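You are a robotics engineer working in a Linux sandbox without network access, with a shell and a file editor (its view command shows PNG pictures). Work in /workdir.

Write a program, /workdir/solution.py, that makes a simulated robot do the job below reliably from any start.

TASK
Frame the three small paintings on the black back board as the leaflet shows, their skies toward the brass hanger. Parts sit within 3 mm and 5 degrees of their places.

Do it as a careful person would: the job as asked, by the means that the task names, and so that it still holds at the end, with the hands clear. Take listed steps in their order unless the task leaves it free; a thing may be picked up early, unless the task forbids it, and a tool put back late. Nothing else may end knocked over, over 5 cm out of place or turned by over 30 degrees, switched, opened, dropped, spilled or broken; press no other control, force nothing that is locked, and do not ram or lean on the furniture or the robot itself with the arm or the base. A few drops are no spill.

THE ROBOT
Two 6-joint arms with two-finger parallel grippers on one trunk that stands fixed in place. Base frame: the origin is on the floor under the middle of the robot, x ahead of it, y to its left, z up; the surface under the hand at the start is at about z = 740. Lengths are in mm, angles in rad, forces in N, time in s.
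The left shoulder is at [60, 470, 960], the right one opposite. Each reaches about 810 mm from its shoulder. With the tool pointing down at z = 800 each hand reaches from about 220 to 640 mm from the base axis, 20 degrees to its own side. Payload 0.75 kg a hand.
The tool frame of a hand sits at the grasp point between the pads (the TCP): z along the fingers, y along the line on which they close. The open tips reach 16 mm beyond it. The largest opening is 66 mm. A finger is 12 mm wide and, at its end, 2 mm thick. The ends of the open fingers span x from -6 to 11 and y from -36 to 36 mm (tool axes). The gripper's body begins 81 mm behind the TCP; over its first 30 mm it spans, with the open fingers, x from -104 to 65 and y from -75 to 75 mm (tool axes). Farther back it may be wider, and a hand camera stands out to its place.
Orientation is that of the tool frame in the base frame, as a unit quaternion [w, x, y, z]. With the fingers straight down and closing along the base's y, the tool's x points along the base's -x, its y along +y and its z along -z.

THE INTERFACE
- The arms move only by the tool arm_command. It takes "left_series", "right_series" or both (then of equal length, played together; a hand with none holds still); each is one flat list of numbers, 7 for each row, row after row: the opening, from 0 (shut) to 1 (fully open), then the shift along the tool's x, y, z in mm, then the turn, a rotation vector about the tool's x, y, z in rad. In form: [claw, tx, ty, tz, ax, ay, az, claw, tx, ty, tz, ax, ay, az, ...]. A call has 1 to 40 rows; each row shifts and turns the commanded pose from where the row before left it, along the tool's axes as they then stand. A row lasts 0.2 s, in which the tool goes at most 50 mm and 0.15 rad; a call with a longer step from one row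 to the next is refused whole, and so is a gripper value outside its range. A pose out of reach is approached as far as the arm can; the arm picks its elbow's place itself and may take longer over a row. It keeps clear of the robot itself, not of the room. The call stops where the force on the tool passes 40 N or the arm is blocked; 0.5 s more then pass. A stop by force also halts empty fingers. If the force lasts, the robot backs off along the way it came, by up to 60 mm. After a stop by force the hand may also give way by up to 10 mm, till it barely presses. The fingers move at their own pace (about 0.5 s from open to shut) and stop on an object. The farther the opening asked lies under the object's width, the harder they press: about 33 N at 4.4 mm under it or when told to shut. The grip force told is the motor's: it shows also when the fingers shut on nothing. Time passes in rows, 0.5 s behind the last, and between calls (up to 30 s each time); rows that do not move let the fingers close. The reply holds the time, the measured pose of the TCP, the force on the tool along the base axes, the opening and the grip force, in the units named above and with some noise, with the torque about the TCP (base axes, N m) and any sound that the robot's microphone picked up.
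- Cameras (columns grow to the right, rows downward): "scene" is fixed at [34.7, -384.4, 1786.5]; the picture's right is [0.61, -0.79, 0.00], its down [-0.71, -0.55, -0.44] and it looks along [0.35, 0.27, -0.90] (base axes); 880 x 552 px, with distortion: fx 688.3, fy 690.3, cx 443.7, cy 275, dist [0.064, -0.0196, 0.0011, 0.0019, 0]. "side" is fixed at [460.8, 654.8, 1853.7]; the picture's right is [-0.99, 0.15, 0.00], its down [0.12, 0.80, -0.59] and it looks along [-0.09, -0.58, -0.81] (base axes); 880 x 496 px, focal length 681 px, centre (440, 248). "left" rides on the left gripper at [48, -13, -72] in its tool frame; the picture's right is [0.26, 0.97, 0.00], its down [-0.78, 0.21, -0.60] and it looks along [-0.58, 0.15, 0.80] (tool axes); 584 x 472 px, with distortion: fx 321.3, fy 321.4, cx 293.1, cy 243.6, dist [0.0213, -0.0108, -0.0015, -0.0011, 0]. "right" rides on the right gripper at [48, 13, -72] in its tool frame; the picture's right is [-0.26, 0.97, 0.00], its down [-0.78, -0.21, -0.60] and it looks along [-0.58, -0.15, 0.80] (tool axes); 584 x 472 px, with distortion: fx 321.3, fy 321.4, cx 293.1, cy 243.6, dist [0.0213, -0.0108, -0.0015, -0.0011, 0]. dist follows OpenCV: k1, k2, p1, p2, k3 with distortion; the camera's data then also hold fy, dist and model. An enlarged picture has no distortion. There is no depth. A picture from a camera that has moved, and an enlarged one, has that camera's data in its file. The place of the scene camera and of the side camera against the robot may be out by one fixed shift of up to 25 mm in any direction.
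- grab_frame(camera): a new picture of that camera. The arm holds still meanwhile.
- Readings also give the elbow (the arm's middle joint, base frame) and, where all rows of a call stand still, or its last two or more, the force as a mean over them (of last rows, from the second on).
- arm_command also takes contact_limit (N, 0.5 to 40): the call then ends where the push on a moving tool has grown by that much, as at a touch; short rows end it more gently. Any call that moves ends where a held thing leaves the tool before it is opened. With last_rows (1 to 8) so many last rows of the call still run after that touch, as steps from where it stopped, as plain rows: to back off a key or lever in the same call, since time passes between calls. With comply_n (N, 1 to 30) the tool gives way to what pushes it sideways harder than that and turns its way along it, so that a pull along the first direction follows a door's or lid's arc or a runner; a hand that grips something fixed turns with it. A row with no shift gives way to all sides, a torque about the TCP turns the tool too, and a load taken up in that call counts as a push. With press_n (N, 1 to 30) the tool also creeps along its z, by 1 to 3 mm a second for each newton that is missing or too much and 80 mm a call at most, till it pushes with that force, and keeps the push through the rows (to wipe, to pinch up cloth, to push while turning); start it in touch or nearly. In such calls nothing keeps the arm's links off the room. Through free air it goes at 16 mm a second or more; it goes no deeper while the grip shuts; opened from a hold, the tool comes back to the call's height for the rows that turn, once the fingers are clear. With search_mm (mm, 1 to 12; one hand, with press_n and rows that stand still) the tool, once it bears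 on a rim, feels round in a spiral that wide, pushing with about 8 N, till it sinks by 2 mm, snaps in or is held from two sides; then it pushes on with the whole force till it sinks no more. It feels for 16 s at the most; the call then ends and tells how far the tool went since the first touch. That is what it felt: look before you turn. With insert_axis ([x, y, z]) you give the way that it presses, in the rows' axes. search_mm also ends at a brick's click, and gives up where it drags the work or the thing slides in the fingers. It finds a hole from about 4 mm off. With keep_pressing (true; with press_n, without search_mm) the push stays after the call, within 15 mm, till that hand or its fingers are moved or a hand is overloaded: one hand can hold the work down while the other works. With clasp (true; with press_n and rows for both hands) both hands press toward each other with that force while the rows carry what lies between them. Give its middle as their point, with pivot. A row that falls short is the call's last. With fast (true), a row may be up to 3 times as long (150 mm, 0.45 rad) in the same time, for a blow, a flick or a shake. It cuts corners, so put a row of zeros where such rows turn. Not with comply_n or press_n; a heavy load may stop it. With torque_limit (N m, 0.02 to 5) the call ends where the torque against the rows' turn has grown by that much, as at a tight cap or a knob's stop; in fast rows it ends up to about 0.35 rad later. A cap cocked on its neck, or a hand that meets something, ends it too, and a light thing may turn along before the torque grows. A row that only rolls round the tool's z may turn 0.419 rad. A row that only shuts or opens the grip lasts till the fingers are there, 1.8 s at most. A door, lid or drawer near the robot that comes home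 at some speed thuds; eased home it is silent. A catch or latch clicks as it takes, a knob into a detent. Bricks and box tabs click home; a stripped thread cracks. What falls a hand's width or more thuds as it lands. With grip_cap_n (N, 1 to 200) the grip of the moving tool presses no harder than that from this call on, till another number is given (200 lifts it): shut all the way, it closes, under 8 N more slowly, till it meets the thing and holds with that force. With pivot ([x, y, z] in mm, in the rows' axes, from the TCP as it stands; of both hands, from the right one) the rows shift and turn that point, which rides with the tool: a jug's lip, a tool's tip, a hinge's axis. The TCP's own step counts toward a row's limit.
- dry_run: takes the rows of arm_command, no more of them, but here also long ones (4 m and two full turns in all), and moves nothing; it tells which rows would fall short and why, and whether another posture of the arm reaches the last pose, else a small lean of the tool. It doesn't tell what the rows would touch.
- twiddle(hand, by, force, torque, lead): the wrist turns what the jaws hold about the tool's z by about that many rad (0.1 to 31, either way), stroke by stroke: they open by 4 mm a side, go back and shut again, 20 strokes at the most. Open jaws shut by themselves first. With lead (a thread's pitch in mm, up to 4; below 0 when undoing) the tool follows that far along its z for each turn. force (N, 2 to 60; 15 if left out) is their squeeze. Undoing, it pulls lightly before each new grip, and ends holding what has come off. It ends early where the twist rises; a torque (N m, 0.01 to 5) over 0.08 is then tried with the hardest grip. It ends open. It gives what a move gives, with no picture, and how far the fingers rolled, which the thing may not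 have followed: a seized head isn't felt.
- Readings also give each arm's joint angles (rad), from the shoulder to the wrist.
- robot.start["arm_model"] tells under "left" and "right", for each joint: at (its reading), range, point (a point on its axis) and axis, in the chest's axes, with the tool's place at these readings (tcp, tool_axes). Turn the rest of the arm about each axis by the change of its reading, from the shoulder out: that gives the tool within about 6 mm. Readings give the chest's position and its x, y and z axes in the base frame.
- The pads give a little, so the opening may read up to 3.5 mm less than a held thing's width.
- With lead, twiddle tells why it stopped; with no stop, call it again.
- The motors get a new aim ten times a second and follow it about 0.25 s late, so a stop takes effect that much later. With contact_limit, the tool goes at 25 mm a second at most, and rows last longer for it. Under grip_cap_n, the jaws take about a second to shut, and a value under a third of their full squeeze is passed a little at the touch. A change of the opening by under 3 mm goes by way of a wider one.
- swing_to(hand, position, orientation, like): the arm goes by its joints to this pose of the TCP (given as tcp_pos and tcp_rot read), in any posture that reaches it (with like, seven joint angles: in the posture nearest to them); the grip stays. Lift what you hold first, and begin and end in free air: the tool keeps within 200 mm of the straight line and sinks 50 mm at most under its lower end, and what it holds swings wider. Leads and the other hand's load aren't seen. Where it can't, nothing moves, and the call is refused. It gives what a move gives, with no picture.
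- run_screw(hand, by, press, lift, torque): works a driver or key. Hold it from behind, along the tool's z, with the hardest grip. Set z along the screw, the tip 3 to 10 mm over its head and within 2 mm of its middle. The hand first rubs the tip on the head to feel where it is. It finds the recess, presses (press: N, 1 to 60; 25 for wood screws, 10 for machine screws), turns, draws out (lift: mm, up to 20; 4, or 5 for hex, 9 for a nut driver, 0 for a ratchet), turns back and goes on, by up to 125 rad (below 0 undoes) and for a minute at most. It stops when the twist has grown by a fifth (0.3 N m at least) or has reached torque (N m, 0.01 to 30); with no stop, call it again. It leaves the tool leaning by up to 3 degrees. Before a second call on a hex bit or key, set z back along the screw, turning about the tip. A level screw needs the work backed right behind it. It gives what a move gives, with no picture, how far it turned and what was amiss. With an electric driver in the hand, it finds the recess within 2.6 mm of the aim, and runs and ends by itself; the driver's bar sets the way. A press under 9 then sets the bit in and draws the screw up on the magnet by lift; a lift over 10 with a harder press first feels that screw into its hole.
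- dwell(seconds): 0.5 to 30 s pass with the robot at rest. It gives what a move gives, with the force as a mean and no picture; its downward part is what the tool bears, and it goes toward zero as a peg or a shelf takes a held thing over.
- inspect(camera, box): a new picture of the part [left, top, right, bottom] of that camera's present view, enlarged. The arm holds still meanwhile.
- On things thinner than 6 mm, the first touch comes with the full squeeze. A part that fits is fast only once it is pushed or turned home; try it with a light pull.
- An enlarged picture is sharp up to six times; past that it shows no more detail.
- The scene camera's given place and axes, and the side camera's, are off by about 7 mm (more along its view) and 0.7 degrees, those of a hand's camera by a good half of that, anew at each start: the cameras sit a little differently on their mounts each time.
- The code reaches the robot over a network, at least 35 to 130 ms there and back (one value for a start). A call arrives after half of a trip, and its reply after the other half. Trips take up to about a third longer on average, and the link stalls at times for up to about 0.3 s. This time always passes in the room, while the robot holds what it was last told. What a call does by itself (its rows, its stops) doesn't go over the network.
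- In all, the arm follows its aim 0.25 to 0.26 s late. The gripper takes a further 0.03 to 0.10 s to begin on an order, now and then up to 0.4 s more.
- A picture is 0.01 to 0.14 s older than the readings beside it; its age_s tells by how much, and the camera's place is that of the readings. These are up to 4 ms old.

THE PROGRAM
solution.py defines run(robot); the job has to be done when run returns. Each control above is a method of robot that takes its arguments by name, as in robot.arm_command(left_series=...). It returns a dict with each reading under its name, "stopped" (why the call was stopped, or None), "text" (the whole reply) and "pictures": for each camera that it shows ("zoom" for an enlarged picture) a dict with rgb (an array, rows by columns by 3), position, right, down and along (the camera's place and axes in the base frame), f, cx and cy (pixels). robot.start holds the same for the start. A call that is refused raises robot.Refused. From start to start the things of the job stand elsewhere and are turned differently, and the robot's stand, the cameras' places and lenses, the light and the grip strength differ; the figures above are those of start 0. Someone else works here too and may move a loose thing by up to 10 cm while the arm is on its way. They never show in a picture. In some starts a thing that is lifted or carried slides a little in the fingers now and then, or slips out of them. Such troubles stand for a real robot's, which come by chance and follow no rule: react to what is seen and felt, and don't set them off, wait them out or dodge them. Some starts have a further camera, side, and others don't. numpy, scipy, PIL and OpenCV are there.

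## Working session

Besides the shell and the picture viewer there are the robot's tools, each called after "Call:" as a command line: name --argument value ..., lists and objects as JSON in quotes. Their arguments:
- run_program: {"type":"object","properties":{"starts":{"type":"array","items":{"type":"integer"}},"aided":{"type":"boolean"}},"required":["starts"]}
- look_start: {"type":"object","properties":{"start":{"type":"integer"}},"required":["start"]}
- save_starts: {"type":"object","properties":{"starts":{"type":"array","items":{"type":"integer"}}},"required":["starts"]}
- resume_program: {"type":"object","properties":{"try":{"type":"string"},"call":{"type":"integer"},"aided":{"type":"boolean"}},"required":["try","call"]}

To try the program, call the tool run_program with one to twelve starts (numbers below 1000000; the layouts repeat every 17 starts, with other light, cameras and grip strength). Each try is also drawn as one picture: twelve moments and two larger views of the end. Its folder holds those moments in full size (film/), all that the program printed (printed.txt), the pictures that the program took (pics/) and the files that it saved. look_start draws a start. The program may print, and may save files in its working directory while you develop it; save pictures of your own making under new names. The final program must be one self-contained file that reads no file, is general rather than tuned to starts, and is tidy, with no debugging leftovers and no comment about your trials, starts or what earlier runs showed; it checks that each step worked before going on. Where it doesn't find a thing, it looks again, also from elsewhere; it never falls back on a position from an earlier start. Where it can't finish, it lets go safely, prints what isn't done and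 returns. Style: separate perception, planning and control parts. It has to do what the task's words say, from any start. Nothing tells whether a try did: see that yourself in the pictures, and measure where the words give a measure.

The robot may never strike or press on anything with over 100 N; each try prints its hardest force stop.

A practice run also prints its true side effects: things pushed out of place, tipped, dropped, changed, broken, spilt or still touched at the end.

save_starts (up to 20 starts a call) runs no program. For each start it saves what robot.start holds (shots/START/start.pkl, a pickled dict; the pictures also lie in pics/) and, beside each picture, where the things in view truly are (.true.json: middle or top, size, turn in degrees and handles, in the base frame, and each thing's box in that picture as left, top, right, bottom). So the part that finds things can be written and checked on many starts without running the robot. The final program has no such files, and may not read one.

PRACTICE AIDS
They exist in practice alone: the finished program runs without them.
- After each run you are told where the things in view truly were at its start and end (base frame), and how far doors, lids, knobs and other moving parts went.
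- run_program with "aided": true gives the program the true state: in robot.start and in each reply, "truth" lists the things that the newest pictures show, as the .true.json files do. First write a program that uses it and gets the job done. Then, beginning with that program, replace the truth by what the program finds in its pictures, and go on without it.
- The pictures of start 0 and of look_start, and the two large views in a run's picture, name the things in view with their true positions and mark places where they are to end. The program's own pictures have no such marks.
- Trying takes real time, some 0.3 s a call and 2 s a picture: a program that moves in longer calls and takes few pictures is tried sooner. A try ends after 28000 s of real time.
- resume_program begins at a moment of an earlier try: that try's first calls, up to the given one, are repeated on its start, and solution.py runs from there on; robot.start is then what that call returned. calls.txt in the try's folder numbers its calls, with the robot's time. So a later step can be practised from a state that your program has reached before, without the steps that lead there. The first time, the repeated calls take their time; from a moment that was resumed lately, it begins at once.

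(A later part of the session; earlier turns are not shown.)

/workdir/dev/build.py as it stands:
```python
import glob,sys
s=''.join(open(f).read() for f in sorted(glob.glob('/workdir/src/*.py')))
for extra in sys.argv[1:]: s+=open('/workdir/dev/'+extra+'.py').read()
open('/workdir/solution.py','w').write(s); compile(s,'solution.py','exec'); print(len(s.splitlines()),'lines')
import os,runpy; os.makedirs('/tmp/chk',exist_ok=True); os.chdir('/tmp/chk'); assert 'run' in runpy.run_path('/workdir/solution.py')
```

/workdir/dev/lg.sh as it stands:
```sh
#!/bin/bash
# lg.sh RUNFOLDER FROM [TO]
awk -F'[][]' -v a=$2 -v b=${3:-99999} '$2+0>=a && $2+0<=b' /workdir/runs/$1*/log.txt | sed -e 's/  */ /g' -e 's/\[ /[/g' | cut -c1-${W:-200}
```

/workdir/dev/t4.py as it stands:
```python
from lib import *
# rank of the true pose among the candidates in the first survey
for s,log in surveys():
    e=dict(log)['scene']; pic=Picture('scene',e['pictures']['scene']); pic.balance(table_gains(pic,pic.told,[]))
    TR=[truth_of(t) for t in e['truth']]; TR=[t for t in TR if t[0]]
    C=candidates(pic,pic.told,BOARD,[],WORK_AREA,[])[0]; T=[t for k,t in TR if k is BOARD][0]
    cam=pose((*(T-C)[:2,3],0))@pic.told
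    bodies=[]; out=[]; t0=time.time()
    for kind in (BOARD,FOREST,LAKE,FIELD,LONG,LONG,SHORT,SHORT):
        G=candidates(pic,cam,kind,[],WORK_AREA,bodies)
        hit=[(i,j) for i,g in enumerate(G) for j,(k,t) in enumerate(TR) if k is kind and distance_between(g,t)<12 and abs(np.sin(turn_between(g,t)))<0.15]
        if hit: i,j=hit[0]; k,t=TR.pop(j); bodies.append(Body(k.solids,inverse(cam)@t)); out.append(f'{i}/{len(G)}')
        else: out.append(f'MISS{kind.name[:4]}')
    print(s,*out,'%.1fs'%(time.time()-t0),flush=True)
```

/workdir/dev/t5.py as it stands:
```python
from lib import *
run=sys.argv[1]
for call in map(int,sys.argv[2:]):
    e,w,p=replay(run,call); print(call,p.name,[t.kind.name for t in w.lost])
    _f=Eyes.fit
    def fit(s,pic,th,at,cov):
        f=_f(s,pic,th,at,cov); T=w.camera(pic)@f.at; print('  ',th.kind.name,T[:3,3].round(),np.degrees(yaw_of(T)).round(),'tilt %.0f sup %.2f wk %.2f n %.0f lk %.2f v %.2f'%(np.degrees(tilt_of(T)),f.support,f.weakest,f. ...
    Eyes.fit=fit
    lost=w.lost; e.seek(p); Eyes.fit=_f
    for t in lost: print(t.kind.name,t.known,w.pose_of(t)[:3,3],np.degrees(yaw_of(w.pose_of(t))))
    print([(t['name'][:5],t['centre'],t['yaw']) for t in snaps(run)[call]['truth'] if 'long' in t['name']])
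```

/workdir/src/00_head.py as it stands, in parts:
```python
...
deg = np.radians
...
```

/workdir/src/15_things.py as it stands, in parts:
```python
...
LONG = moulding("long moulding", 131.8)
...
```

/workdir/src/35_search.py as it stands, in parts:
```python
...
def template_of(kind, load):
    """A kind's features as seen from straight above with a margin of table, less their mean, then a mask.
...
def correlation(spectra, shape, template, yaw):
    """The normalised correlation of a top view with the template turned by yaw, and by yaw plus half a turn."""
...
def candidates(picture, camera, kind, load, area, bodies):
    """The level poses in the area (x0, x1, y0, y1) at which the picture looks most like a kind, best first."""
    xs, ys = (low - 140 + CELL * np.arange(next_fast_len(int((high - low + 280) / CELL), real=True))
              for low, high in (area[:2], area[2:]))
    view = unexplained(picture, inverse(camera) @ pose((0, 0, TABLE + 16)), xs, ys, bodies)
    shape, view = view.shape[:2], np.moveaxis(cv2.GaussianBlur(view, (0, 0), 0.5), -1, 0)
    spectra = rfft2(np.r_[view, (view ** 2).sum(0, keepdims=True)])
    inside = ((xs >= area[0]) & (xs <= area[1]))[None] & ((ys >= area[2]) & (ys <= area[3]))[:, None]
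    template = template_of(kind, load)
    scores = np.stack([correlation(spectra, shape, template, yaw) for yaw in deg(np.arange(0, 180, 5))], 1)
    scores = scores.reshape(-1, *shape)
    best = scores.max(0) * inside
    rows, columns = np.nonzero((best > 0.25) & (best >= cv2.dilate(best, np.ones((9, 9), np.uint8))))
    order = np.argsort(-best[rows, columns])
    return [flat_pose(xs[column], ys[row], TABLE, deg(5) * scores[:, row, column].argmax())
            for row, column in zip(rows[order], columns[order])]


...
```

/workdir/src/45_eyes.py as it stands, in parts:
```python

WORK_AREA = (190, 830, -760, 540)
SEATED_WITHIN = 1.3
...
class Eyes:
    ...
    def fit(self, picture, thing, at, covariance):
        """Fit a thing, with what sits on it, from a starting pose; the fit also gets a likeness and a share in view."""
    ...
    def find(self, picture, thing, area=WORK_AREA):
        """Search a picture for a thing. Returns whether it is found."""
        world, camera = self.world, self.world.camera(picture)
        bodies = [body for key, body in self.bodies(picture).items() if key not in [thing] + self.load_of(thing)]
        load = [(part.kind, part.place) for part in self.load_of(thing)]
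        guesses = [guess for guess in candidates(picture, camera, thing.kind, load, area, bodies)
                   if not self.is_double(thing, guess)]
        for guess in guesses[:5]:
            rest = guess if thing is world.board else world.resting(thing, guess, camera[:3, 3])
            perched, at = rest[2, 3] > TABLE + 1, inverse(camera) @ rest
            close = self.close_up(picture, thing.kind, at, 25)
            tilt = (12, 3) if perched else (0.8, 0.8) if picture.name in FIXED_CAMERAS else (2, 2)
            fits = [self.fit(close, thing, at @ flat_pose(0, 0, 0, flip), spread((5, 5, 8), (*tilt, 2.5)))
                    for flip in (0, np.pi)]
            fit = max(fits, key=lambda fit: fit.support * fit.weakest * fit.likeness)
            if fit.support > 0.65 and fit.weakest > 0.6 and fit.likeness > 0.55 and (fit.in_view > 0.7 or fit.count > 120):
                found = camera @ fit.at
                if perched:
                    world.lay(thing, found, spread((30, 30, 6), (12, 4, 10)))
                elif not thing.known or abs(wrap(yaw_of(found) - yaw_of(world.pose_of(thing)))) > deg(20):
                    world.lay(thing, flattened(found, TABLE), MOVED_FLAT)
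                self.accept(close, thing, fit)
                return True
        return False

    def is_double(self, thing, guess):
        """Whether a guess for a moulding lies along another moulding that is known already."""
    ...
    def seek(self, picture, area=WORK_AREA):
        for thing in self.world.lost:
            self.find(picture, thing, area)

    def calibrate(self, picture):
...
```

View /workdir/v/a.png

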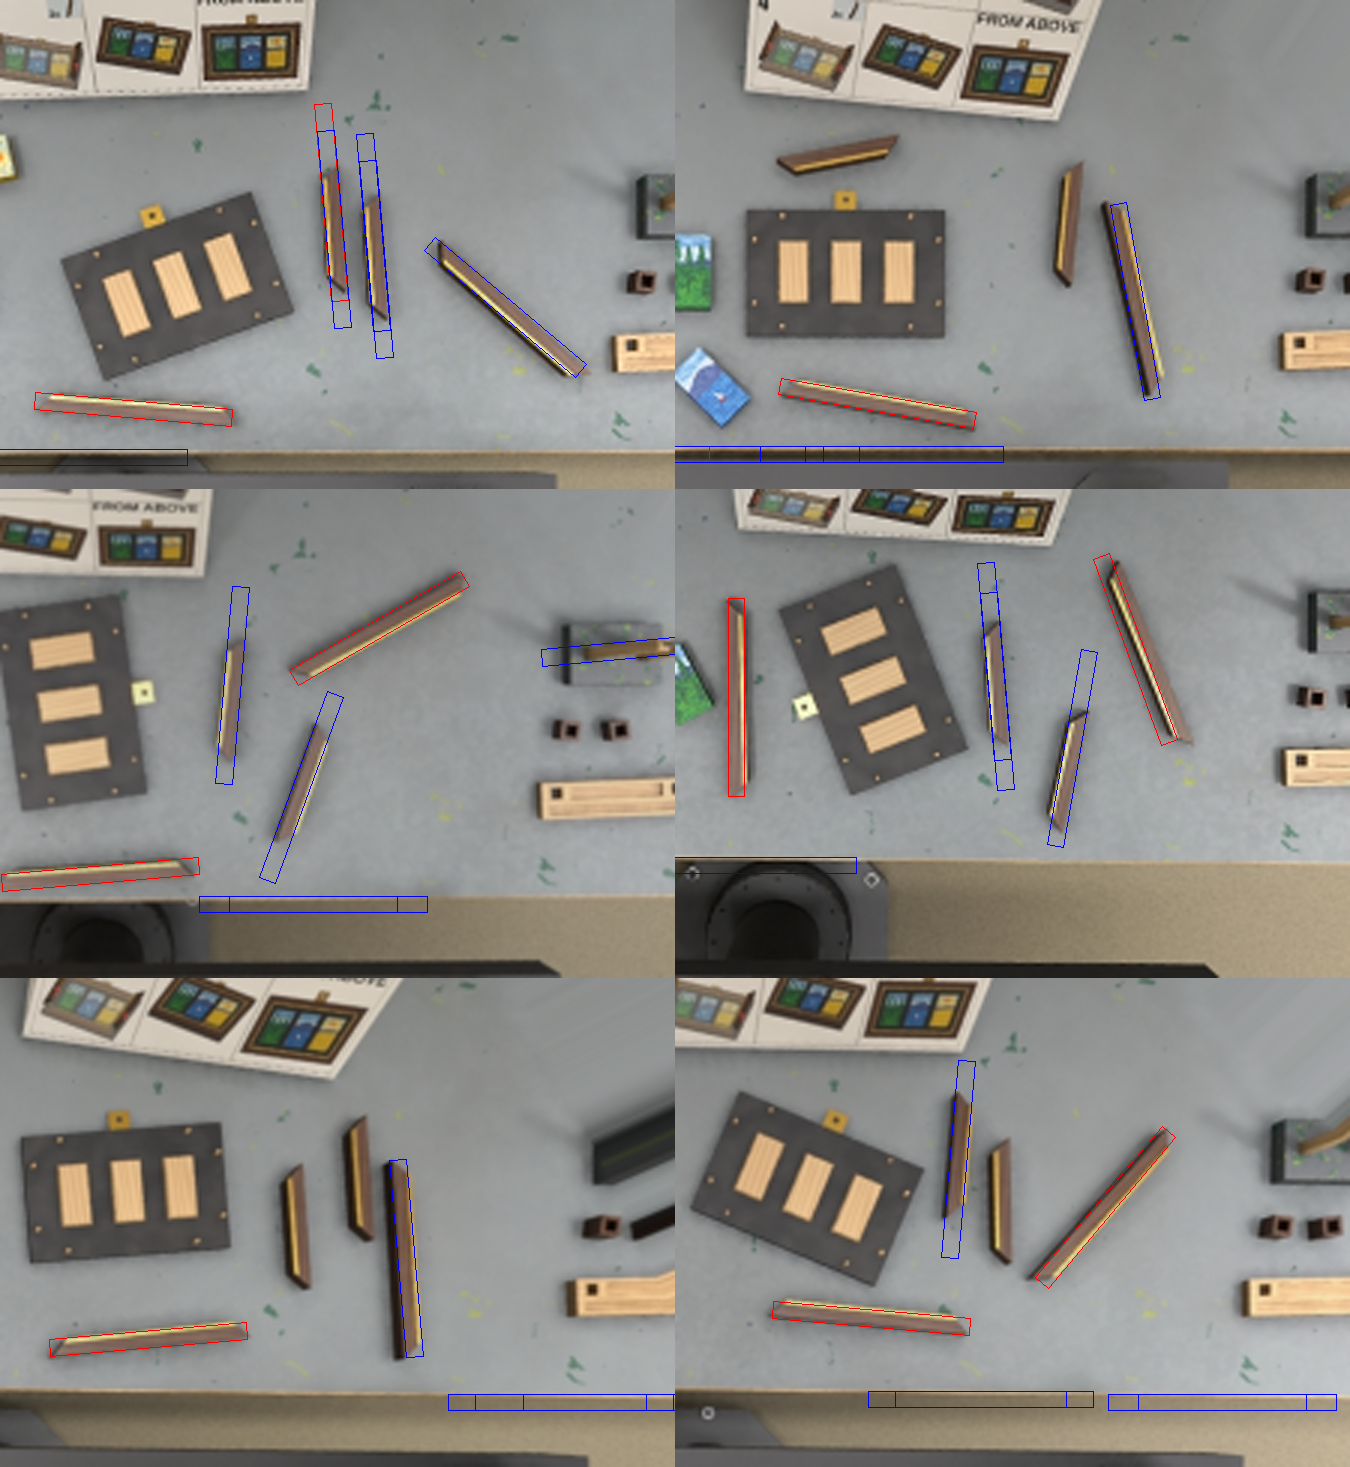

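```bash
cd /workdir && python3 - <<'EOF'
def sub(f, a, b, n=1):
    s=open(f).read(); assert s.count(a)==n, (f, a[:60], s.count(a)); open(f,'w').write(s.replace(a,b))
sub('src/35_search.py','''    template = template_of(kind, load)
    scores = np.stack([correlation(spectra, shape, template, yaw) for yaw in deg(np.arange(0, 180, 5))], 1)
''','''    template, turn = template_of(kind, load), deg(2.5 if kind is LONG else 5)
    scores = np.stack([correlation(spectra, shape, template, yaw) for yaw in np.arange(0, np.pi - 0.01, turn)], 1)
''')
sub('src/35_search.py','TABLE, deg(5) * scores','TABLE, turn * scores')
sub('src/45_eyes.py','WORK_AREA = (190, 830','WORK_AREA = (212, 830')
sub('src/45_eyes.py','''        for thing in self.world.lost:
            self.find(picture, thing, area)
''','''        """Search for all lost things; each one that is found makes the search for the others easier."""
        while any([self.find(picture, thing, area) for thing in self.world.lost]):
            pass
''')
EOF
cd dev; sed -i 's/distance_between(g,t)<12/distance_between(g,t)<20/' t4.py; python3 t4.py; python3 t5.py 022_start19 854 863 872; python3 t5.py 022_start31 2539 2552 2566
```

```text
17 0/17 0/39 0/55 0/49 0/37 3/39 0/57 0/58 3.5s
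18 0/13 0/52 0/71 0/48 0/42 0/42 0/64 0/64 3.8s
19 0/19 0/46 0/64 0/53 0/44 0/44 0/68 0/68 3.2s
20 0/10 0/47 0/67 0/60 0/38 0/38 0/63 0/64 2.9s
21 0/17 0/45 0/50 0/64 0/44 0/46 0/73 0/73 2.7s
22 0/20 0/41 0/54 0/56 0/35 1/36 0/55 2/55 2.8s
23 0/12 0/48 0/65 0/57 0/50 0/50 0/73 0/73 3.4s
24 0/14 0/50 0/66 0/67 0/44 0/44 0/71 0/71 3.8s
25 0/14 0/55 0/57 0/60 0/43 2/44 0/86 0/85 2.9s
26 0/15 0/40 0/58 0/64 0/37 1/37 0/56 0/56 3.4s
27 0/20 0/53 0/61 0/70 0/53 0/54 0/75 0/75 3.3s
28 0/9 0/53 0/56 0/64 0/48 0/49 0/83 0/84 3.0s
29 0/14 0/45 0/61 0/67 0/35 0/37 0/77 0/77 3.3s
30 0/10 0/48 0/63 1/67 0/38 0/36 0/63 0/65 3.4s
31 0/15 0/41 0/60 0/72 0/33 0/34 0/89 0/90 3.7s
32 0/14 0/53 0/59 0/59 0/44 0/43 0/77 0/76 3.6s
33 0/15 0/48 0/64 0/49 0/40 0/41 0/55 0/54 3.3s
854 scene ['long moulding']
   long moulding [ 387. -134.  768.] -91.0 tilt 2 sup 0.99 wk 0.99 n 8 lk 0.88 v 1.00
   long moulding [ 387. -132.  768.] 89.0 tilt 3 sup 0.58 wk 0.59 n 13 lk 0.62 v 1.00
long moulding True [ 387.32 -133.95  768.43] -90.60654927796271
[('long ', [393.0, -132.0, 780.0], -90.0), ('long ', [359.0, -130.0, 762.0], -90.0)]
863 side ['long moulding']
   long moulding [608. 341. 738.] 179.0 tilt 0 sup 0.50 wk 0.51 n 27 lk 0.70 v 0.77
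   long moulding [610. 341. 742.] -1.0 tilt 0 sup 0.42 wk 0.43 n 26 lk 0.42 v 0.78
   long moulding [ 387. -140.  766.] -91.0 tilt 1 sup 0.97 wk 0.94 n 34 lk 0.87 v 1.00
   long moulding [ 386. -143.  770.] 91.0 tilt 4 sup 0.73 wk 0.63 n 24 lk 0.77 v 1.00
long moulding True [ 387.39 -140.07  766.12] -90.76507342881786
[('long ', [393.0, -132.0, 780.0], -90.0), ('long ', [359.0, -130.0, 762.0], -90.0)]
872 right ['long moulding']
   long moulding [ 390. -121.  773.] -91.0 tilt 8 sup 0.83 wk 0.30 n 97 lk 0.88 v 0.68
   long moulding [ 399. -121.  769.] 90.0 tilt 12 sup 0.30 wk 0.12 n 46 lk 0.50 v 0.86
   long moulding [ 642. -135.  746.] -97.0 tilt 1 sup 0.35 wk 0.19 n 29 lk 0.49 v 0.89
   long moulding [ 638. -130.  743.] 83.0 tilt 4 sup 0.33 wk 0.33 n 30 lk 0.18 v 0.90
   long moulding [823. -32. 738.] -7.0 tilt 0 sup 0.14 wk 0.13 n 7 lk 0.35 v 1.00
   long moulding [823. -32. 727.] 174.0 tilt 3 sup 0.33 wk 0.26 n 15 lk 0.27 v 1.00
   long moulding [393. -43. 779.] -91.0 tilt 16 sup 0.63 wk 0.23 n 81 lk 0.74 v 0.62
   long moulding [400. -36. 774.] 89.0 tilt 13 sup 0.27 wk 0.23 n 39 lk 0.53 v 0.77
   long moulding [ 828. -218.  735.] -25.0 tilt 0 sup 0.41 wk 0.36 n 12 lk 0.28 v 1.00
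   long moulding [ 826. -222.  733.] 155.0 tilt 0 sup 0.42 wk 0.43 n 13 lk 0.10 v 1.00
long moulding False [ 388.79 -132.34  740.  ] -90.47806564479674
[('long ', [393.0, -132.0, 780.0], -90.0), ('long ', [359.0, -130.0, 762.0], -90.0)]
2539 scene ['long moulding']
   long moulding [ 467. -383.  758.] -28.0 tilt 14 sup 0.95 wk 0.88 n 53 lk 0.86 v 1.00
   long moulding [ 464. -381.  753.] 152.0 tilt 15 sup 0.48 wk 0.26 n 26 lk 0.47 v 1.00
long moulding True [ 467.47 -382.51  758.03] -28.29281305812853
[('long ', [506.0, -278.0, 762.0], -12.0), ('long ', [469.0, -384.0, 768.0], -27.0)]
2552 side ['long moulding', 'short moulding']
   long moulding [ 503. -276.  770.] 167.0 tilt 12 sup 0.74 wk 0.75 n 28 lk 0.72 v 1.00
   long moulding [ 503. -278.  763.] -12.0 tilt 6 sup 1.00 wk 1.00 n 28 lk 0.68 v 1.00
   short moulding [ 544. -290.  777.] 169.0 tilt 11 sup 0.80 wk 0.63 n 18 lk 0.72 v 1.00
   short moulding [ 546. -292.  773.] -11.0 tilt 12 sup 0.99 wk 0.99 n 17 lk 0.56 v 1.00
long moulding True [ 503.3  -277.84  763.36] -12.305949731760872
short moulding True [ 545.56 -291.96  772.76] -11.28520587236873
[('long ', [506.0, -278.0, 762.0], -12.0), ('long ', [469.0, -384.0, 768.0], -27.0)]
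2566 right ['long moulding', 'short moulding']
   long moulding [496. 390. 753.] -2.0 tilt 1 sup 0.69 wk 0.70 n 18 lk 0.24 v 0.43
   long moulding [496. 390. 753.] 178.0 tilt 1 sup 0.62 wk 0.63 n 18 lk 0.18 v 0.43
   long moulding [501. 424. 741.] 159.0 tilt 7 sup 0.65 wk 0.37 n 17 lk 0.17 v 0.54
   long moulding [500. 424. 741.] -21.0 tilt 7 sup 0.70 wk 0.71 n 19 lk 0.25 v 0.53
   long moulding [ 304. -120.  736.] -90.0 tilt 1 sup 0.45 wk 0.47 n 19 lk 0.03 v 0.30
   long moulding [ 297. -120.  751.] 90.0 tilt 1 sup 0.58 wk 0.60 n 20 lk 0.03 v 0.13
   long moulding [ 305. -192.  739.] -90.0 tilt 2 sup 0.45 wk 0.30 n 20 lk 0.01 v 0.30
   long moulding [ 299. -192.  755.] 90.0 tilt 1 sup 0.62 wk 0.63 n 21 lk 0.02 v 0.13
   long moulding [746. 128. 746.] -90.0 tilt 0 sup 0.26 wk 0.28 n 10 lk 0.39 v 0.86
   long moulding [745. 128. 741.] 91.0 tilt 3 sup 0.30 wk 0.26 n 13 lk 0.20 v 0.86
   short moulding [ 297. -128.  750.] -90.0 tilt 0 sup 0.81 wk 0.82 n 20 lk 0.06 v 0.21
   short moulding [ 298. -128.  752.] 90.0 tilt 1 sup 0.62 wk 0.63 n 21 lk -0.01 v 0.21
   short moulding [746.  92. 746.] -90.0 tilt 0 sup 0.35 wk 0.27 n 10 lk 0.50 v 0.86
   short moulding [750.  88. 739.] 90.0 tilt 3 sup 0.47 wk 0.44 n 13 lk 0.24 v 0.82
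   short moulding [550. 402. 749.] 158.0 tilt 6 sup 0.82 wk 0.46 n 10 lk 0.55 v 0.27
   short moulding [552. 401. 749.] -22.0 tilt 6 sup 0.86 wk 0.35 n 11 lk 0.55 v 0.28
   short moulding [832. 119. 738.] -134.0 tilt 0 sup 0.18 wk 0.27 n 2 lk 0.01 v 0.64
   short moulding [832. 117. 732.] 45.0 tilt 1 sup 0.33 wk 0.38 n 4 lk 0.04 v 0.62
   short moulding [811. 146. 751.] -108.0 tilt 1 sup 0.72 wk 0.73 n 16 lk 0.02 v 0.92
   short moulding [811. 142. 749.] 75.0 tilt 2 sup 0.41 wk 0.44 n 9 lk 0.09 v 0.87
long moulding False [ 490.14 -312.58  740.  ] -22.179084508057066
short moulding False [ 472.39 -355.09  740.05] 178.65484895135606
[('long ', [506.0, -278.0, 762.0], -12.0), ('long ', [469.0, -384.0, 768.0], -27.0)]
```

```bash
cd /workdir && python3 - <<'EOF'
def sub(f, a, b, n=1):
    s=open(f).read(); assert s.count(a)==n, (f, a[:60], s.count(a)); open(f,'w').write(s.replace(a,b))
sub('src/45_eyes.py','''            if fit.support > 0.65 and fit.weakest > 0.6 and fit.likeness > 0.55 and (fit.in_view > 0.7 or fit.count > 120):
                found = camera @ fit.at
''','''            found, shown = camera @ fit.at, fit.in_view > 0.7 or fit.count > 120
            if shown and fit.support > 0.65 and fit.weakest > 0.6 and fit.likeness > 0.55 and not self.is_double(thing, found):
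''')
sub('src/45_eyes.py','''        for guess in guesses[:5]:''','''        for guess in guesses[:6]:''')
EOF
python3 dev/build.py debug
```

```text
2022 lines
```

Call:
run_program --starts '[34,35,36,37]' --aided true

```text
start 34: the program ran to its end; ended at 804 s after 523 calls; force stops 0; side effects: none; picture: runs/023_start34/film.png
truly, at the start (base frame, mm): back board middle [433.0, -134.0, 750.0], turned -70.0 degrees; forest painting middle [433.0, 148.0, 749.0], turned -90.0 degrees; lake painting middle [300.0, 201.0, 749.0], turned 118.0 degrees; field painting middle [579.0, 125.0, 749.0], turned -167.0 degrees; long frame moulding middle [258.0, -86.0, 751.0], turned -94.0 degrees; long frame moulding middle [384.0, -575.0, 751.0], turned 48.0 degrees; short frame moulding middle [495.0, -343.0, 751.0], turned 3.0 degrees; short frame moulding middle [459.0, -397.0, 751.0], turned 4.0 degrees
truly, at the end (base frame, mm): back board middle [420.0, -49.0, 750.0], turned -103.0 degrees; forest painting middle [424.0, 22.0, 760.0], turned -103.0 degrees; lake painting middle [407.0, -46.0, 760.0], turned -104.0 degrees; field painting middle [392.0, -114.0, 760.0], turned -103.0 degrees; long frame moulding middle [479.0, -63.0, 762.0], turned 77.0 degrees; long frame moulding middle [337.0, -30.0, 762.0], turned -103.0 degrees; short frame moulding middle [380.0, -165.0, 762.0], turned -13.0 degrees; short frame moulding middle [436.0, 72.0, 762.0], turned 167.0 degrees; grooved ledge middle [335.0, -815.0, 748.0], turned -88.0 degrees; square collar middle [425.0, -750.0, 753.0], turned -97.0 degrees; square collar middle [425.0, -815.0, 753.0], turned -83.0 degrees; easel post middle [525.0, -775.0, 851.0], turned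 -90.0 degrees
[105] Setback: the lake painting is not where it was seen.
[523] The triptych is framed.

start 35: the program ran to its end; ended at 864 s after 584 calls; force stops 0; side effects: none; picture: runs/023_start35/film.png
truly, at the start (base frame, mm): back board middle [498.0, -74.0, 750.0], turned -5.0 degrees; forest painting middle [579.0, 124.0, 749.0], turned -86.0 degrees; lake painting middle [332.0, 124.0, 749.0], turned 72.0 degrees; field painting middle [575.0, 284.0, 749.0], turned 54.0 degrees; long frame moulding middle [298.0, -64.0, 751.0], turned -99.0 degrees; long frame moulding middle [585.0, -449.0, 751.0], turned 2.0 degrees; short frame moulding middle [442.0, -237.0, 751.0], turned 17.0 degrees; short frame moulding middle [368.0, -341.0, 751.0], turned -10.0 degrees
truly, at the end (base frame, mm): back board middle [428.0, -37.0, 750.0], turned -2.0 degrees; forest painting middle [358.0, -47.0, 760.0], turned -2.0 degrees; lake painting middle [428.0, -50.0, 760.0], turned -2.0 degrees; field painting middle [498.0, -53.0, 760.0], turned -2.0 degrees; long frame moulding middle [424.0, -123.0, 762.0], turned -2.0 degrees; long frame moulding middle [430.0, 23.0, 762.0], turned 178.0 degrees; short frame moulding middle [306.0, -45.0, 762.0], turned -92.0 degrees; short frame moulding middle [550.0, -55.0, 762.0], turned 88.0 degrees; grooved ledge middle [385.0, -765.0, 748.0], turned -88.0 degrees; square collar middle [475.0, -700.0, 753.0], turned -97.0 degrees; square collar middle [475.0, -765.0, 753.0], turned -83.0 degrees
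[186] Setback: the field painting does not sit at its place.
[584] The triptych is framed.

start 36: the program ran to its end; ended at 881 s after 503 calls; force stops 0; side effects: none; picture: runs/023_start36/film.png
truly, at the start (base frame, mm): back board middle [448.0, -130.0, 750.0], turned -90.0 degrees; forest painting middle [434.0, 78.0, 749.0], turned -90.0 degrees; lake painting middle [282.0, 50.0, 749.0], turned -44.0 degrees; field painting middle [355.0, 189.0, 749.0], turned 23.0 degrees; long frame moulding middle [260.0, -175.0, 751.0], turned -100.0 degrees; long frame moulding middle [403.0, -514.0, 751.0], turned -166.0 degrees; short frame moulding middle [589.0, -121.0, 751.0], turned 101.0 degrees; short frame moulding middle [501.0, -426.0, 751.0], turned -5.0 degrees; leaflet middle [754.0, -213.0, 873.0], turned -95.0 degrees
truly, at the end (base frame, mm): back board middle [447.0, -130.0, 750.0], turned -90.0 degrees; forest painting middle [434.0, -60.0, 760.0], turned -90.0 degrees; lake painting middle [434.0, -130.0, 760.0], turned -90.0 degrees; field painting middle [434.0, -200.0, 760.0], turned -90.0 degrees; long frame moulding middle [507.0, -130.0, 762.0], turned 89.0 degrees; long frame moulding middle [361.0, -129.0, 762.0], turned -90.0 degrees; short frame moulding middle [589.0, -121.0, 751.0], turned 101.0 degrees; short frame moulding middle [433.0, -252.0, 762.0], turned 0.0 degrees; grooved ledge middle [335.0, -815.0, 748.0], turned -88.0 degrees; square collar middle [425.0, -750.0, 753.0], turned -97.0 degrees; square collar middle [425.0, -815.0, 753.0], turned -83.0 degrees; easel post middle [525.0, -775.0, 851.0], turned -90.0 degrees; easel post middle [525.0, -845.0, 851.0], turned -90.0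 degrees
[376] Setback: the short moulding is not where it was seen.
[401] Setback: the fingers did not get down around the short moulding.
[411] Setback: the short moulding is not where it was seen.
[432] Setback: the fingers did not get down around the short moulding.
[442] Setback: the short moulding is not where it was seen.
[466] Setback: the fingers did not get down around the short moulding.
[476] Setback: the short moulding has moved.
[498] Setback: the fingers did not get down around the short moulding.
[503] Not done, these parts are not in place: short moulding

start 37: the program ran to its end; ended at 783 s after 491 calls; force stops 0; side effects: none; picture: runs/023_start37/film.png
truly, at the start (base frame, mm): back board middle [517.0, -7.0, 750.0], turned -172.0 degrees; forest painting middle [602.0, 234.0, 749.0], turned 163.0 degrees; lake painting middle [428.0, 234.0, 749.0], turned -52.0 degrees; field painting middle [435.0, 366.0, 749.0], turned -73.0 degrees; long frame moulding middle [289.0, -24.0, 751.0], turned -87.0 degrees; long frame moulding middle [610.0, -404.0, 751.0], turned 118.0 degrees; short frame moulding middle [518.0, -205.0, 751.0], turned -7.0 degrees; short frame moulding middle [405.0, -301.0, 751.0], turned 160.0 degrees
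truly, at the end (base frame, mm): back board middle [478.0, -14.0, 750.0], turned -122.0 degrees; forest painting middle [505.0, 52.0, 760.0], turned -122.0 degrees; lake painting middle [467.0, -7.0, 760.0], turned -122.0 degrees; field painting middle [430.0, -66.0, 760.0], turned -122.0 degrees; long frame moulding middle [406.0, 32.0, 762.0], turned -122.0 degrees; long frame moulding middle [529.0, -46.0, 762.0], turned 57.0 degrees; short frame moulding middle [533.0, 95.0, 762.0], turned 148.0 degrees; short frame moulding middle [402.0, -110.0, 762.0], turned -32.0 degrees; grooved ledge middle [385.0, -715.0, 748.0], turned -88.0 degrees; square collar middle [475.0, -650.0, 753.0], turned -97.0 degrees; square collar middle [475.0, -715.0, 753.0], turned -83.0 degrees; easel post middle [575.0, -675.0, 851.0], turned -90.0 degrees
[248] Setback: the long moulding is not where it was seen.
[273] Setback: the right arm was stopped: stopped in row 1 (right hand): the
[284] Setback: the long moulding is not where it was seen.
[491] The triptych is framed.
```

```bash
cd /workdir; ls runs/023_start34 | grep -v fit_; tail -n 1 runs/023_*/log.txt; W=230 dev/lg.sh 023_start36 355 445
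```

```text
calls.txt
film
film.png
log.txt
pics
printed.txt
snaps.pkl
solution.py
==> runs/023_start34/log.txt <==
[523] real time 563.7150843143463 cpu 40.839379939

==> runs/023_start35/log.txt <==
[584] real time 613.555727481842 cpu 44.660972594

==> runs/023_start36/log.txt <==
[503] real time 569.7714080810547 cpu 38.041931154

==> runs/023_start37/log.txt <==
[491] real time 548.1156535148621 cpu 39.252870878
[355] creep True 5 z 767.0 0.5,-0.4,10.3/10 -0.3,0.2,7.8/8 -0.6,-0.1,6.1/8 -0.5,0.3,3.7/9 -0.4,0.5,1.7/9 -0.4,0.2,-1.2/9
[356] fit right back sup 0.91 wk 0.92 n 65 lk 0.91 v 0.08 d [-0.28 0.34 -0.01 0.01 0.34 -0.14]
[356] surprise 2 sd [0.49 0.52 0.13 0.04 0.04 0.09] err [2. -6.8 -0.2 -0. 0.1 -0.8]
[356] fit right short* sup 0.65 wk 0.12 n 92 lk 0.65 v 0.67 d [-0.71 -0.13 -0.57 0.24 -1.67 -1.15]
[356] fit right short* sup 0.79 wk 0.79 n 115 lk 0.71 v 0.68 d [2.95 -0.01 0.52 0.22 -5.12 -0.52]
[356] surprise 755 sd [1.68 0.77 0.88 1.9 0.48 0.13] err [-6.9 -2.4 9.5 0.1 -5.1 -0.7]
[367] creep True 11 z 751.0 2.5,0.6,15.8/2 2.1,0.1,15.4/1 1.6,0.2,15.1/3 1.3,0.2,15.0/2 -1.2,-0.7,11.7/-8 -1.4,-0.6,9.0/-6 -1.0,-0.5,8.0/-6 -1.2,-0.2,7.1/-4 -0.8,-0.5,6.0/-2 -0.6,-0.1,5.2/-2 -0.5,-0.5,2.4/-2 -0.1,-0.2,0.5/-4
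[367] down 1 [-0.12 -0.16 0.54 -0.05 -0.31 -0.2 ]
[369] fit right back sup 0.99 wk 0.98 n 60 lk 0.93 v 0.08 d [-0.23 -0.03 0.21 0.18 0.43 -0.17]
[369] surprise 3 sd [0.49 0.52 0.13 0.04 0.04 0.09] err [2. -6.8 -0.2 -0. 0.1 -0.8]
[369] fit right short* sup 0.86 wk 0.55 n 130 lk 0.75 v 0.69 d [1.42 -0.16 0.13 -0.52 1.04 0.03]
[369] fit right short* sup 0.89 wk 0.89 n 135 lk 0.76 v 0.69 d [0.41 -0.23 0.08 -0.67 1.45 -0.06]
[369] surprise 19 sd [0.82 0.17 0.33 0.36 0.34 0.1 ] err [-6.9 -2.3 0. -0.5 0.4 -0.9]
[369] push 1.0 [0.64 -0.33 0.36 -0.56 0.39 -0.14]
[372] mv r n2 to [427. -255. 807.] miss [-0.3 -1.2 1.1] dq [0 -74 -11 -4 85 5] e [-0.6 -3. 0.9 -4. 4.5 -3.3]
[373] mv r n3 to [428. -254. 861.] miss [1. -0.8 0.1] dq [19 -139 25 -41 28 59] e [-0.2 0. -0.3 -6.8 -1.8 -7.5]
[374] fit right back sup 0.95 wk 0.95 n 209 lk 0.89 v 0.30 d [0.07 -0.64 0.78 -0.52 0.22 -0.08]
[374] surprise 5 sd [0.48 0.52 0.13 0.04 0.04 0.09] err [2. -6.8 -0.2 -0. 0.1 -0.8]
[374] fit right short sup 0.96 wk 0.92 n 73 lk 0.84 v 0.76 d [0.01 -0.16 2.31 -0.36 0.17 0.19]
[374] SEAT right short moulding True shift 0.4
[374] MOVE short moulding right lean 18 off -35 cost 9.1 (array([565., -260.]), np.float64(90.0))
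[375] mv r n21 to [573. -166. 880.] miss [1.6 0.3 -3.6] dq [-96 554 -1037 312 408 1262] e [-1.7 25.1 -36.3 2.5 19.8 3.7]
[376] fit right short sup 0.59 wk 0.59 n 40 lk 0.56 v 0.77 d [0.16 -0.44 0.1 -0. 0.02 0.15]
[376] fit right short sup 0.59 wk 0.60 n 41 lk 0.59 v 0.76 d [0.6 -0.83 2.93 -0.47 1.19 0.27]
[376] PRINT Setback: the short moulding is not where it was seen.
[379] mv r n30 to [404. -218. 987.] miss [-1.2 0.4 0.4] dq [200 -727 852 -311 -57 -1833] e [7.8 -11.8 15.8 -11.5 -17.7 8.1]
[383] fit scene back sup 0.99 wk 0.98 n 649 lk 0.91 v 1.00 d [-0.16 -1.16 0.82 -0.26 -0.01 -0.4 ]
[383] surprise 36 sd [0.48 0.51 0.13 0.04 0.04 0.09] err [2. -6.9 -0.2 -0. 0.1 -0.9]
[383] fit scene fores sup 0.99 wk 0.98 n 84 lk 0.86 v 1.00 d [-0.17 -0.2 -0.4 -0.03 -0.22 -0.27]
[383] SEAT scene forest painting True shift 0.5
[383] fit scene lake sup 1.00 wk 1.00 n 79 lk 0.92 v 1.00 d [-0.15 -0.07 -0.57 -0.59 -0.11 -0.25]
[383] SEAT scene lake painting True shift 0.4
[383] fit scene field sup 1.00 wk 1.00 n 76 lk 0.90 v 1.00 d [-0.68 -0.13 -0.52 -0.73 -0.4 -0.23]
[383] SEAT scene field painting True shift 1.1
[383] fit scene long sup 0.99 wk 0.99 n 149 lk 0.89 v 1.00 d [0.09 0.28 -0.14 -0.42 -0.25 -0.26]
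[383] SEAT scene long moulding True shift 1.1
[383] fit scene long sup 0.98 wk 0.93 n 163 lk 0.90 v 1.00 d [-0.6 -0.74 0.28 -1.16 -0.01 -0.33]
[383] SEAT scene long moulding True shift 0.9
[383] fit scene short sup 0.98 wk 0.86 n 80 lk 0.90 v 1.00 d [-0.83 -0.44 -0.57 -0.36 0.14 0.02]
[383] SEAT scene short moulding True shift 0.5
[384] fit scene short sup 0.98 wk 0.98 n 204 lk 0.93 v 1.00 d [0.15 -0.02 0.33 -0.27 0.21 -0.05]
[384] surprise 2 sd [0.69 0.53 0.14 0.05 0.05 0.11] err [-2.5 7.9 -0.1 -0. 0. -0.8]
[384] MOVE short moulding right lean -25 off -16 cost 9.2 (array([565., -260.]), np.float64(90.0))
[386] mv r n41 to [572. -147. 882.] miss [-0. 0.7 -3.6] dq [1491 1391 -1323 425 -219 -1367] e [2.6 12.6 -14.2 -5.8 6.8 7.6]
[387] fit right short sup 0.99 wk 0.99 n 67 lk 0.90 v 0.63 d [0.45 -0.43 1.13 -0.27 -0.12 -0.01]
[387] surprise 2 sd [0.69 0.5 0.14 0.05 0.05 0.1 ] err [-2.4 7.7 -0. -0. -0. -0.8]
[388] mv r n4 to [585. -141. 802.] miss [0.7 -0. -0.5] dq [-5 166 -68 13 -94 -50] e [-1.5 5.8 -9.2 2.9 3.7 2.6]
[389] fit right short sup 0.97 wk 0.97 n 88 lk 0.90 v 0.79 d [0.23 -0.71 0.46 -0.22 -0.12 -0.01]
[389] surprise 2 sd [0.68 0.48 0.14 0.05 0.05 0.1 ] err [-2.3 7.5 -0. -0. -0. -0.7]
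[390] mv r n2 to [585. -141. 786.] miss [0.1 -1.3 -2.4] dq [-1 20 10 0 -28 -15] e [-2.7 9.3 -10.5 1. 7.9 7.3]
[401] creep False 11 z 763.0 0.1,-1.3,20.6/9 -1.3,-2.0,14.6/9 0.2,-1.3,14.9/7 3.3,0.4,20.2/4 -0.0,-1.5,10.3/14 -0.3,-1.0,10.2/14 1.3,0.4,12.3/10 1.5,0.8,11.0/9 -1.1,-0.1,4.3/13 -1.6,-0.3,3.1/13 2.2,1.6,10.1/3 1.2,1.2,7.5/6
[401] PRINT Setback: the fingers did not get down around the short moulding.
[403] mv r n4 to [586. -140. 855.] miss [-0.4 -0.3 -3.1] dq [0 -101 -80 -18 164 79] e [-0.2 12.4 -14.6 -0.2 10. 7.4]
[404] mv r n17 to [407. -193. 987.] miss [-1.9 -1.5 4.1] dq [246 -798 907 -429 -9 1316] e [2.1 -14.8 8.3 -4.3 0. 1.1]
[408] fit scene back sup 0.99 wk 0.98 n 652 lk 0.90 v 1.00 d [-0.17 -0.88 0.91 -0.22 -0.01 -0.31]
[408] surprise 19 sd [0.46 0.48 0.12 0.04 0.04 0.08] err [1.9 -6.7 -0.2 -0. 0.1 -0.9]
[408] fit scene fores sup 0.99 wk 0.98 n 84 lk 0.86 v 1.00 d [-0.12 -0.18 -0.32 -0.05 -0.25 -0.23]
[408] SEAT scene forest painting True shift 0.4
[408] fit scene lake sup 1.00 wk 1.00 n 81 lk 0.92 v 1.00 d [-0.04 -0.05 -0.51 -0.61 -0.1 -0.21]
[408] SEAT scene lake painting True shift 0.4
[408] fit scene field sup 1.00 wk 1.00 n 78 lk 0.90 v 1.00 d [-0.51 -0.13 -0.42 -0.78 -0.4 -0.18]
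[408] SEAT scene field painting True shift 0.9
[408] fit scene long sup 0.98 wk 0.98 n 150 lk 0.89 v 1.00 d [0.19 0.17 -0.04 -0.44 -0.22 -0.23]
[408] SEAT scene long moulding True shift 0.9
[408] fit scene long sup 0.98 wk 0.98 n 165 lk 0.90 v 1.00 d [-0.49 -0.7 0.46 -1.15 -0.13 -0.33]
[408] SEAT scene long moulding True shift 0.8
[408] fit scene short sup 0.99 wk 0.99 n 81 lk 0.90 v 1.00 d [-0.75 -0.42 -0.5 -0.33 0.15 0.06]
[408] SEAT scene short moulding True shift 0.4
[409] fit scene short sup 0.98 wk 0.98 n 205 lk 0.93 v 1.00 d [0.11 0. 0.31 -0.26 0.23 -0.07]
[409] surprise 2 sd [0.68 0.47 0.14 0.05 0.05 0.1 ] err [-2.3 7.4 -0.1 -0. 0. -0.7]
[409] MOVE short moulding right lean 25 off -21 cost 9.6 (array([565., -260.]), np.float64(90.0))
[410] mv r n29 to [574. -151. 880.] miss [1.1 1.4 -1.1] dq [1484 1387 -1330 418 -210 1766] e [0.2 16.6 -27.4 3.2 12.9 12.4]
[411] fit right short sup 0.51 wk 0.51 n 42 lk 0.53 v 0.97 d [0.27 0.01 0.62 -0.02 -0.07 -0.03]
[411] fit right short sup 0.41 wk 0.42 n 33 lk 0.56 v 0.95 d [2.01 -1.87 4.8 -0.46 0.05 -1.52]
[411] PRINT Setback: the short moulding is not where it was seen.
[414] mv r n31 to [406. -202. 987.] miss [-0.3 -1.6 1.1] dq [239 -698 788 -432 3 -1801] e [1.9 -12. 13.9 -9.5 -12.6 -1.1]
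[418] fit scene back sup 0.99 wk 0.98 n 652 lk 0.90 v 1.00 d [-0.15 -0.7 0.78 -0.19 0. -0.26]
[418] surprise 13 sd [0.46 0.48 0.12 0.04 0.04 0.08] err [1.9 -6.7 -0.2 -0.1 0.1 -0.9]
[418] fit scene fores sup 0.99 wk 0.98 n 84 lk 0.86 v 1.00 d [-0.1 -0.19 -0.31 -0.05 -0.25 -0.2 ]
[418] SEAT scene forest painting True shift 0.4
[418] fit scene lake sup 1.00 wk 1.00 n 82 lk 0.92 v 1.00 d [0.01 -0.07 -0.48 -0.64 -0.1 -0.17]
[418] SEAT scene lake painting True shift 0.3
[418] fit scene field sup 1.00 wk 1.00 n 79 lk 0.90 v 1.00 d [-0.41 -0.11 -0.38 -0.77 -0.39 -0.15]
[418] SEAT scene field painting True shift 0.8
[418] fit scene long sup 0.98 wk 0.98 n 150 lk 0.89 v 1.00 d [0.21 0.12 0.01 -0.44 -0.2 -0.2 ]
[418] SEAT scene long moulding True shift 0.7
[418] fit scene long sup 0.98 wk 0.98 n 165 lk 0.90 v 1.00 d [-0.45 -0.64 0.49 -1.15 -0.13 -0.29]
[418] SEAT scene long moulding True shift 0.7
[418] fit scene short sup 0.99 wk 0.99 n 81 lk 0.91 v 1.00 d [-0.66 -0.38 -0.43 -0.33 0.15 0.09]
[418] SEAT scene short moulding True shift 0.4
[419] fit scene short sup 0.98 wk 0.98 n 204 lk 0.93 v 1.00 d [0.09 0.02 0.32 -0.27 0.23 -0.07]
[419] surprise 2 sd [0.67 0.46 0.14 0.05 0.05 0.09] err [-2.4 7.4 -0.1 -0. 0. -0.7]
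[419] MOVE short moulding right lean -25 off -16 cost 10.1 (array([565., -260.]), np.float64(90.0))
[421] mv r n41 to [572. -147. 882.] miss [2. 2.6 -0.7] dq [1492 1382 -1338 412 -202 -1359] e [-0.3 19.9 -33.5 8.7 11.5 8.4]
[422] fit right short sup 1.00 wk 1.00 n 62 lk 0.91 v 0.60 d [0.3 -0.18 0.95 -0.22 -0.11 -0.07]
[422] surprise 1 sd [0.67 0.45 0.14 0.05 0.05 0.09] err [-2.3 7.3 -0.1 -0. 0. -0.7]
[423] mv r n4 to [585. -141. 802.] miss [2.9 0.9 0.9] dq [-3 161 -54 0 -96 -49] e [-1.3 18.4 -39.1 0.8 15.1 3.1]
[424] fit right short sup 0.92 wk 0.93 n 74 lk 0.90 v 0.78 d [0.11 -0.8 0.75 -0.03 -0.03 -0.08]
[424] surprise 4 sd [0.67 0.44 0.14 0.05 0.05 0.09] err [-2.2 7.1 -0.1 -0. 0. -0.7]
[425] mv r n2 to [585. -141. 786.] miss [1.3 -1. 0.2] dq [-1 9 38 1 -38 -15] e [-1.4 2.3 -6.1 -3.7 1.6 2.6]
[432] creep False 7 z 763.0 1.3,-1.0,23.2/1 -1.1,-2.4,14.4/8 -1.0,-2.3,14.7/6 1.1,-0.7,16.2/5 2.1,-0.3,18.3/3 -0.8,-1.3,8.3/10 -0.4,0.3,10.9/8 1.2,1.5,14.3/6
[432] PRINT Setback: the fingers did not get down around the short moulding.
[434] mv r n4 to [587. -140. 855.] miss [0.2 -1.4 -2.5] dq [0 -99 -64 -16 149 70] e [-0.3 7.4 -8.4 -6.6 6.3 6.3]
[435] mv r n16 to [407. -193. 987.] miss [-2.2 -2. 2.4] dq [245 -792 900 -415 1 1316] e [3. -13.9 12.5 -7.7 -2.4 2.2]
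[439] fit scene back sup 0.99 wk 0.98 n 652 lk 0.90 v 1.00 d [-0.15 -0.65 0.83 -0.17 -0. -0.22]
[439] surprise 9 sd [0.45 0.47 0.12 0.04 0.04 0.08] err [1.8 -6.5 -0.2 -0.1 0.1 -0.9]
[439] fit scene fores sup 0.99 wk 0.98 n 84 lk 0.86 v 1.00 d [-0.1 -0.19 -0.29 -0.04 -0.26 -0.18]
[439] SEAT scene forest painting True shift 0.4
[439] fit scene lake sup 1.00 wk 1.00 n 83 lk 0.92 v 1.00 d [0.05 -0.07 -0.46 -0.62 -0.1 -0.15]
[439] SEAT scene lake painting True shift 0.3
[439] fit scene field sup 1.00 wk 1.00 n 79 lk 0.90 v 1.00 d [-0.36 -0.11 -0.33 -0.77 -0.4 -0.13]
[439] SEAT scene field painting True shift 0.7
[439] fit scene long sup 0.98 wk 0.98 n 150 lk 0.89 v 1.00 d [0.24 0.08 0.04 -0.45 -0.18 -0.18]
[439] SEAT scene long moulding True shift 0.6
[439] fit scene long sup 0.98 wk 0.98 n 165 lk 0.90 v 1.00 d [-0.42 -0.62 0.52 -1.13 -0.14 -0.27]
[439] SEAT scene long moulding True shift 0.6
[439] fit scene short sup 0.99 wk 0.99 n 81 lk 0.92 v 1.00 d [-0.6 -0.38 -0.37 -0.34 0.16 0.11]
[439] SEAT scene short moulding True shift 0.4
[440] fit scene short sup 0.98 wk 0.98 n 205 lk 0.93 v 1.00 d [0.08 0.01 0.27 -0.26 0.23 -0.07]
[440] surprise 2 sd [0.67 0.44 0.14 0.05 0.05 0.09] err [-2.3 7.1 -0.1 -0. 0. -0.7]
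[440] MOVE short moulding right lean 25 off -21 cost 10.4 (array([565., -260.]), np.float64(90.0))
[441] mv r n29 to [574. -151. 880.] miss [0.2 1.5 -0.3] dq [1489 1389 -1336 416 -208 1771] e [1.2 5.7 -9. 3.1 2.5 4.1]
[442] fit right short sup 0.59 wk 0.60 n 49 lk 0.57 v 0.98 d [0.3 0.81 0.51 -0.03 -0.06 -0.03]
[442] fit right short sup 0.48 wk 0.49 n 40 lk 0.58 v 0.95 d [1.84 -0.98 4.55 -0.67 0.42 -1.3 ]
[442] PRINT Setback: the short moulding is not where it was seen.
[445] mv r n31 to [406. -202. 987.] miss [0. -0.5 1.1] dq [238 -686 768 -432 14 -1792] e [2.5 -8. 8.2 -7.4 -9.9 1.6]
```

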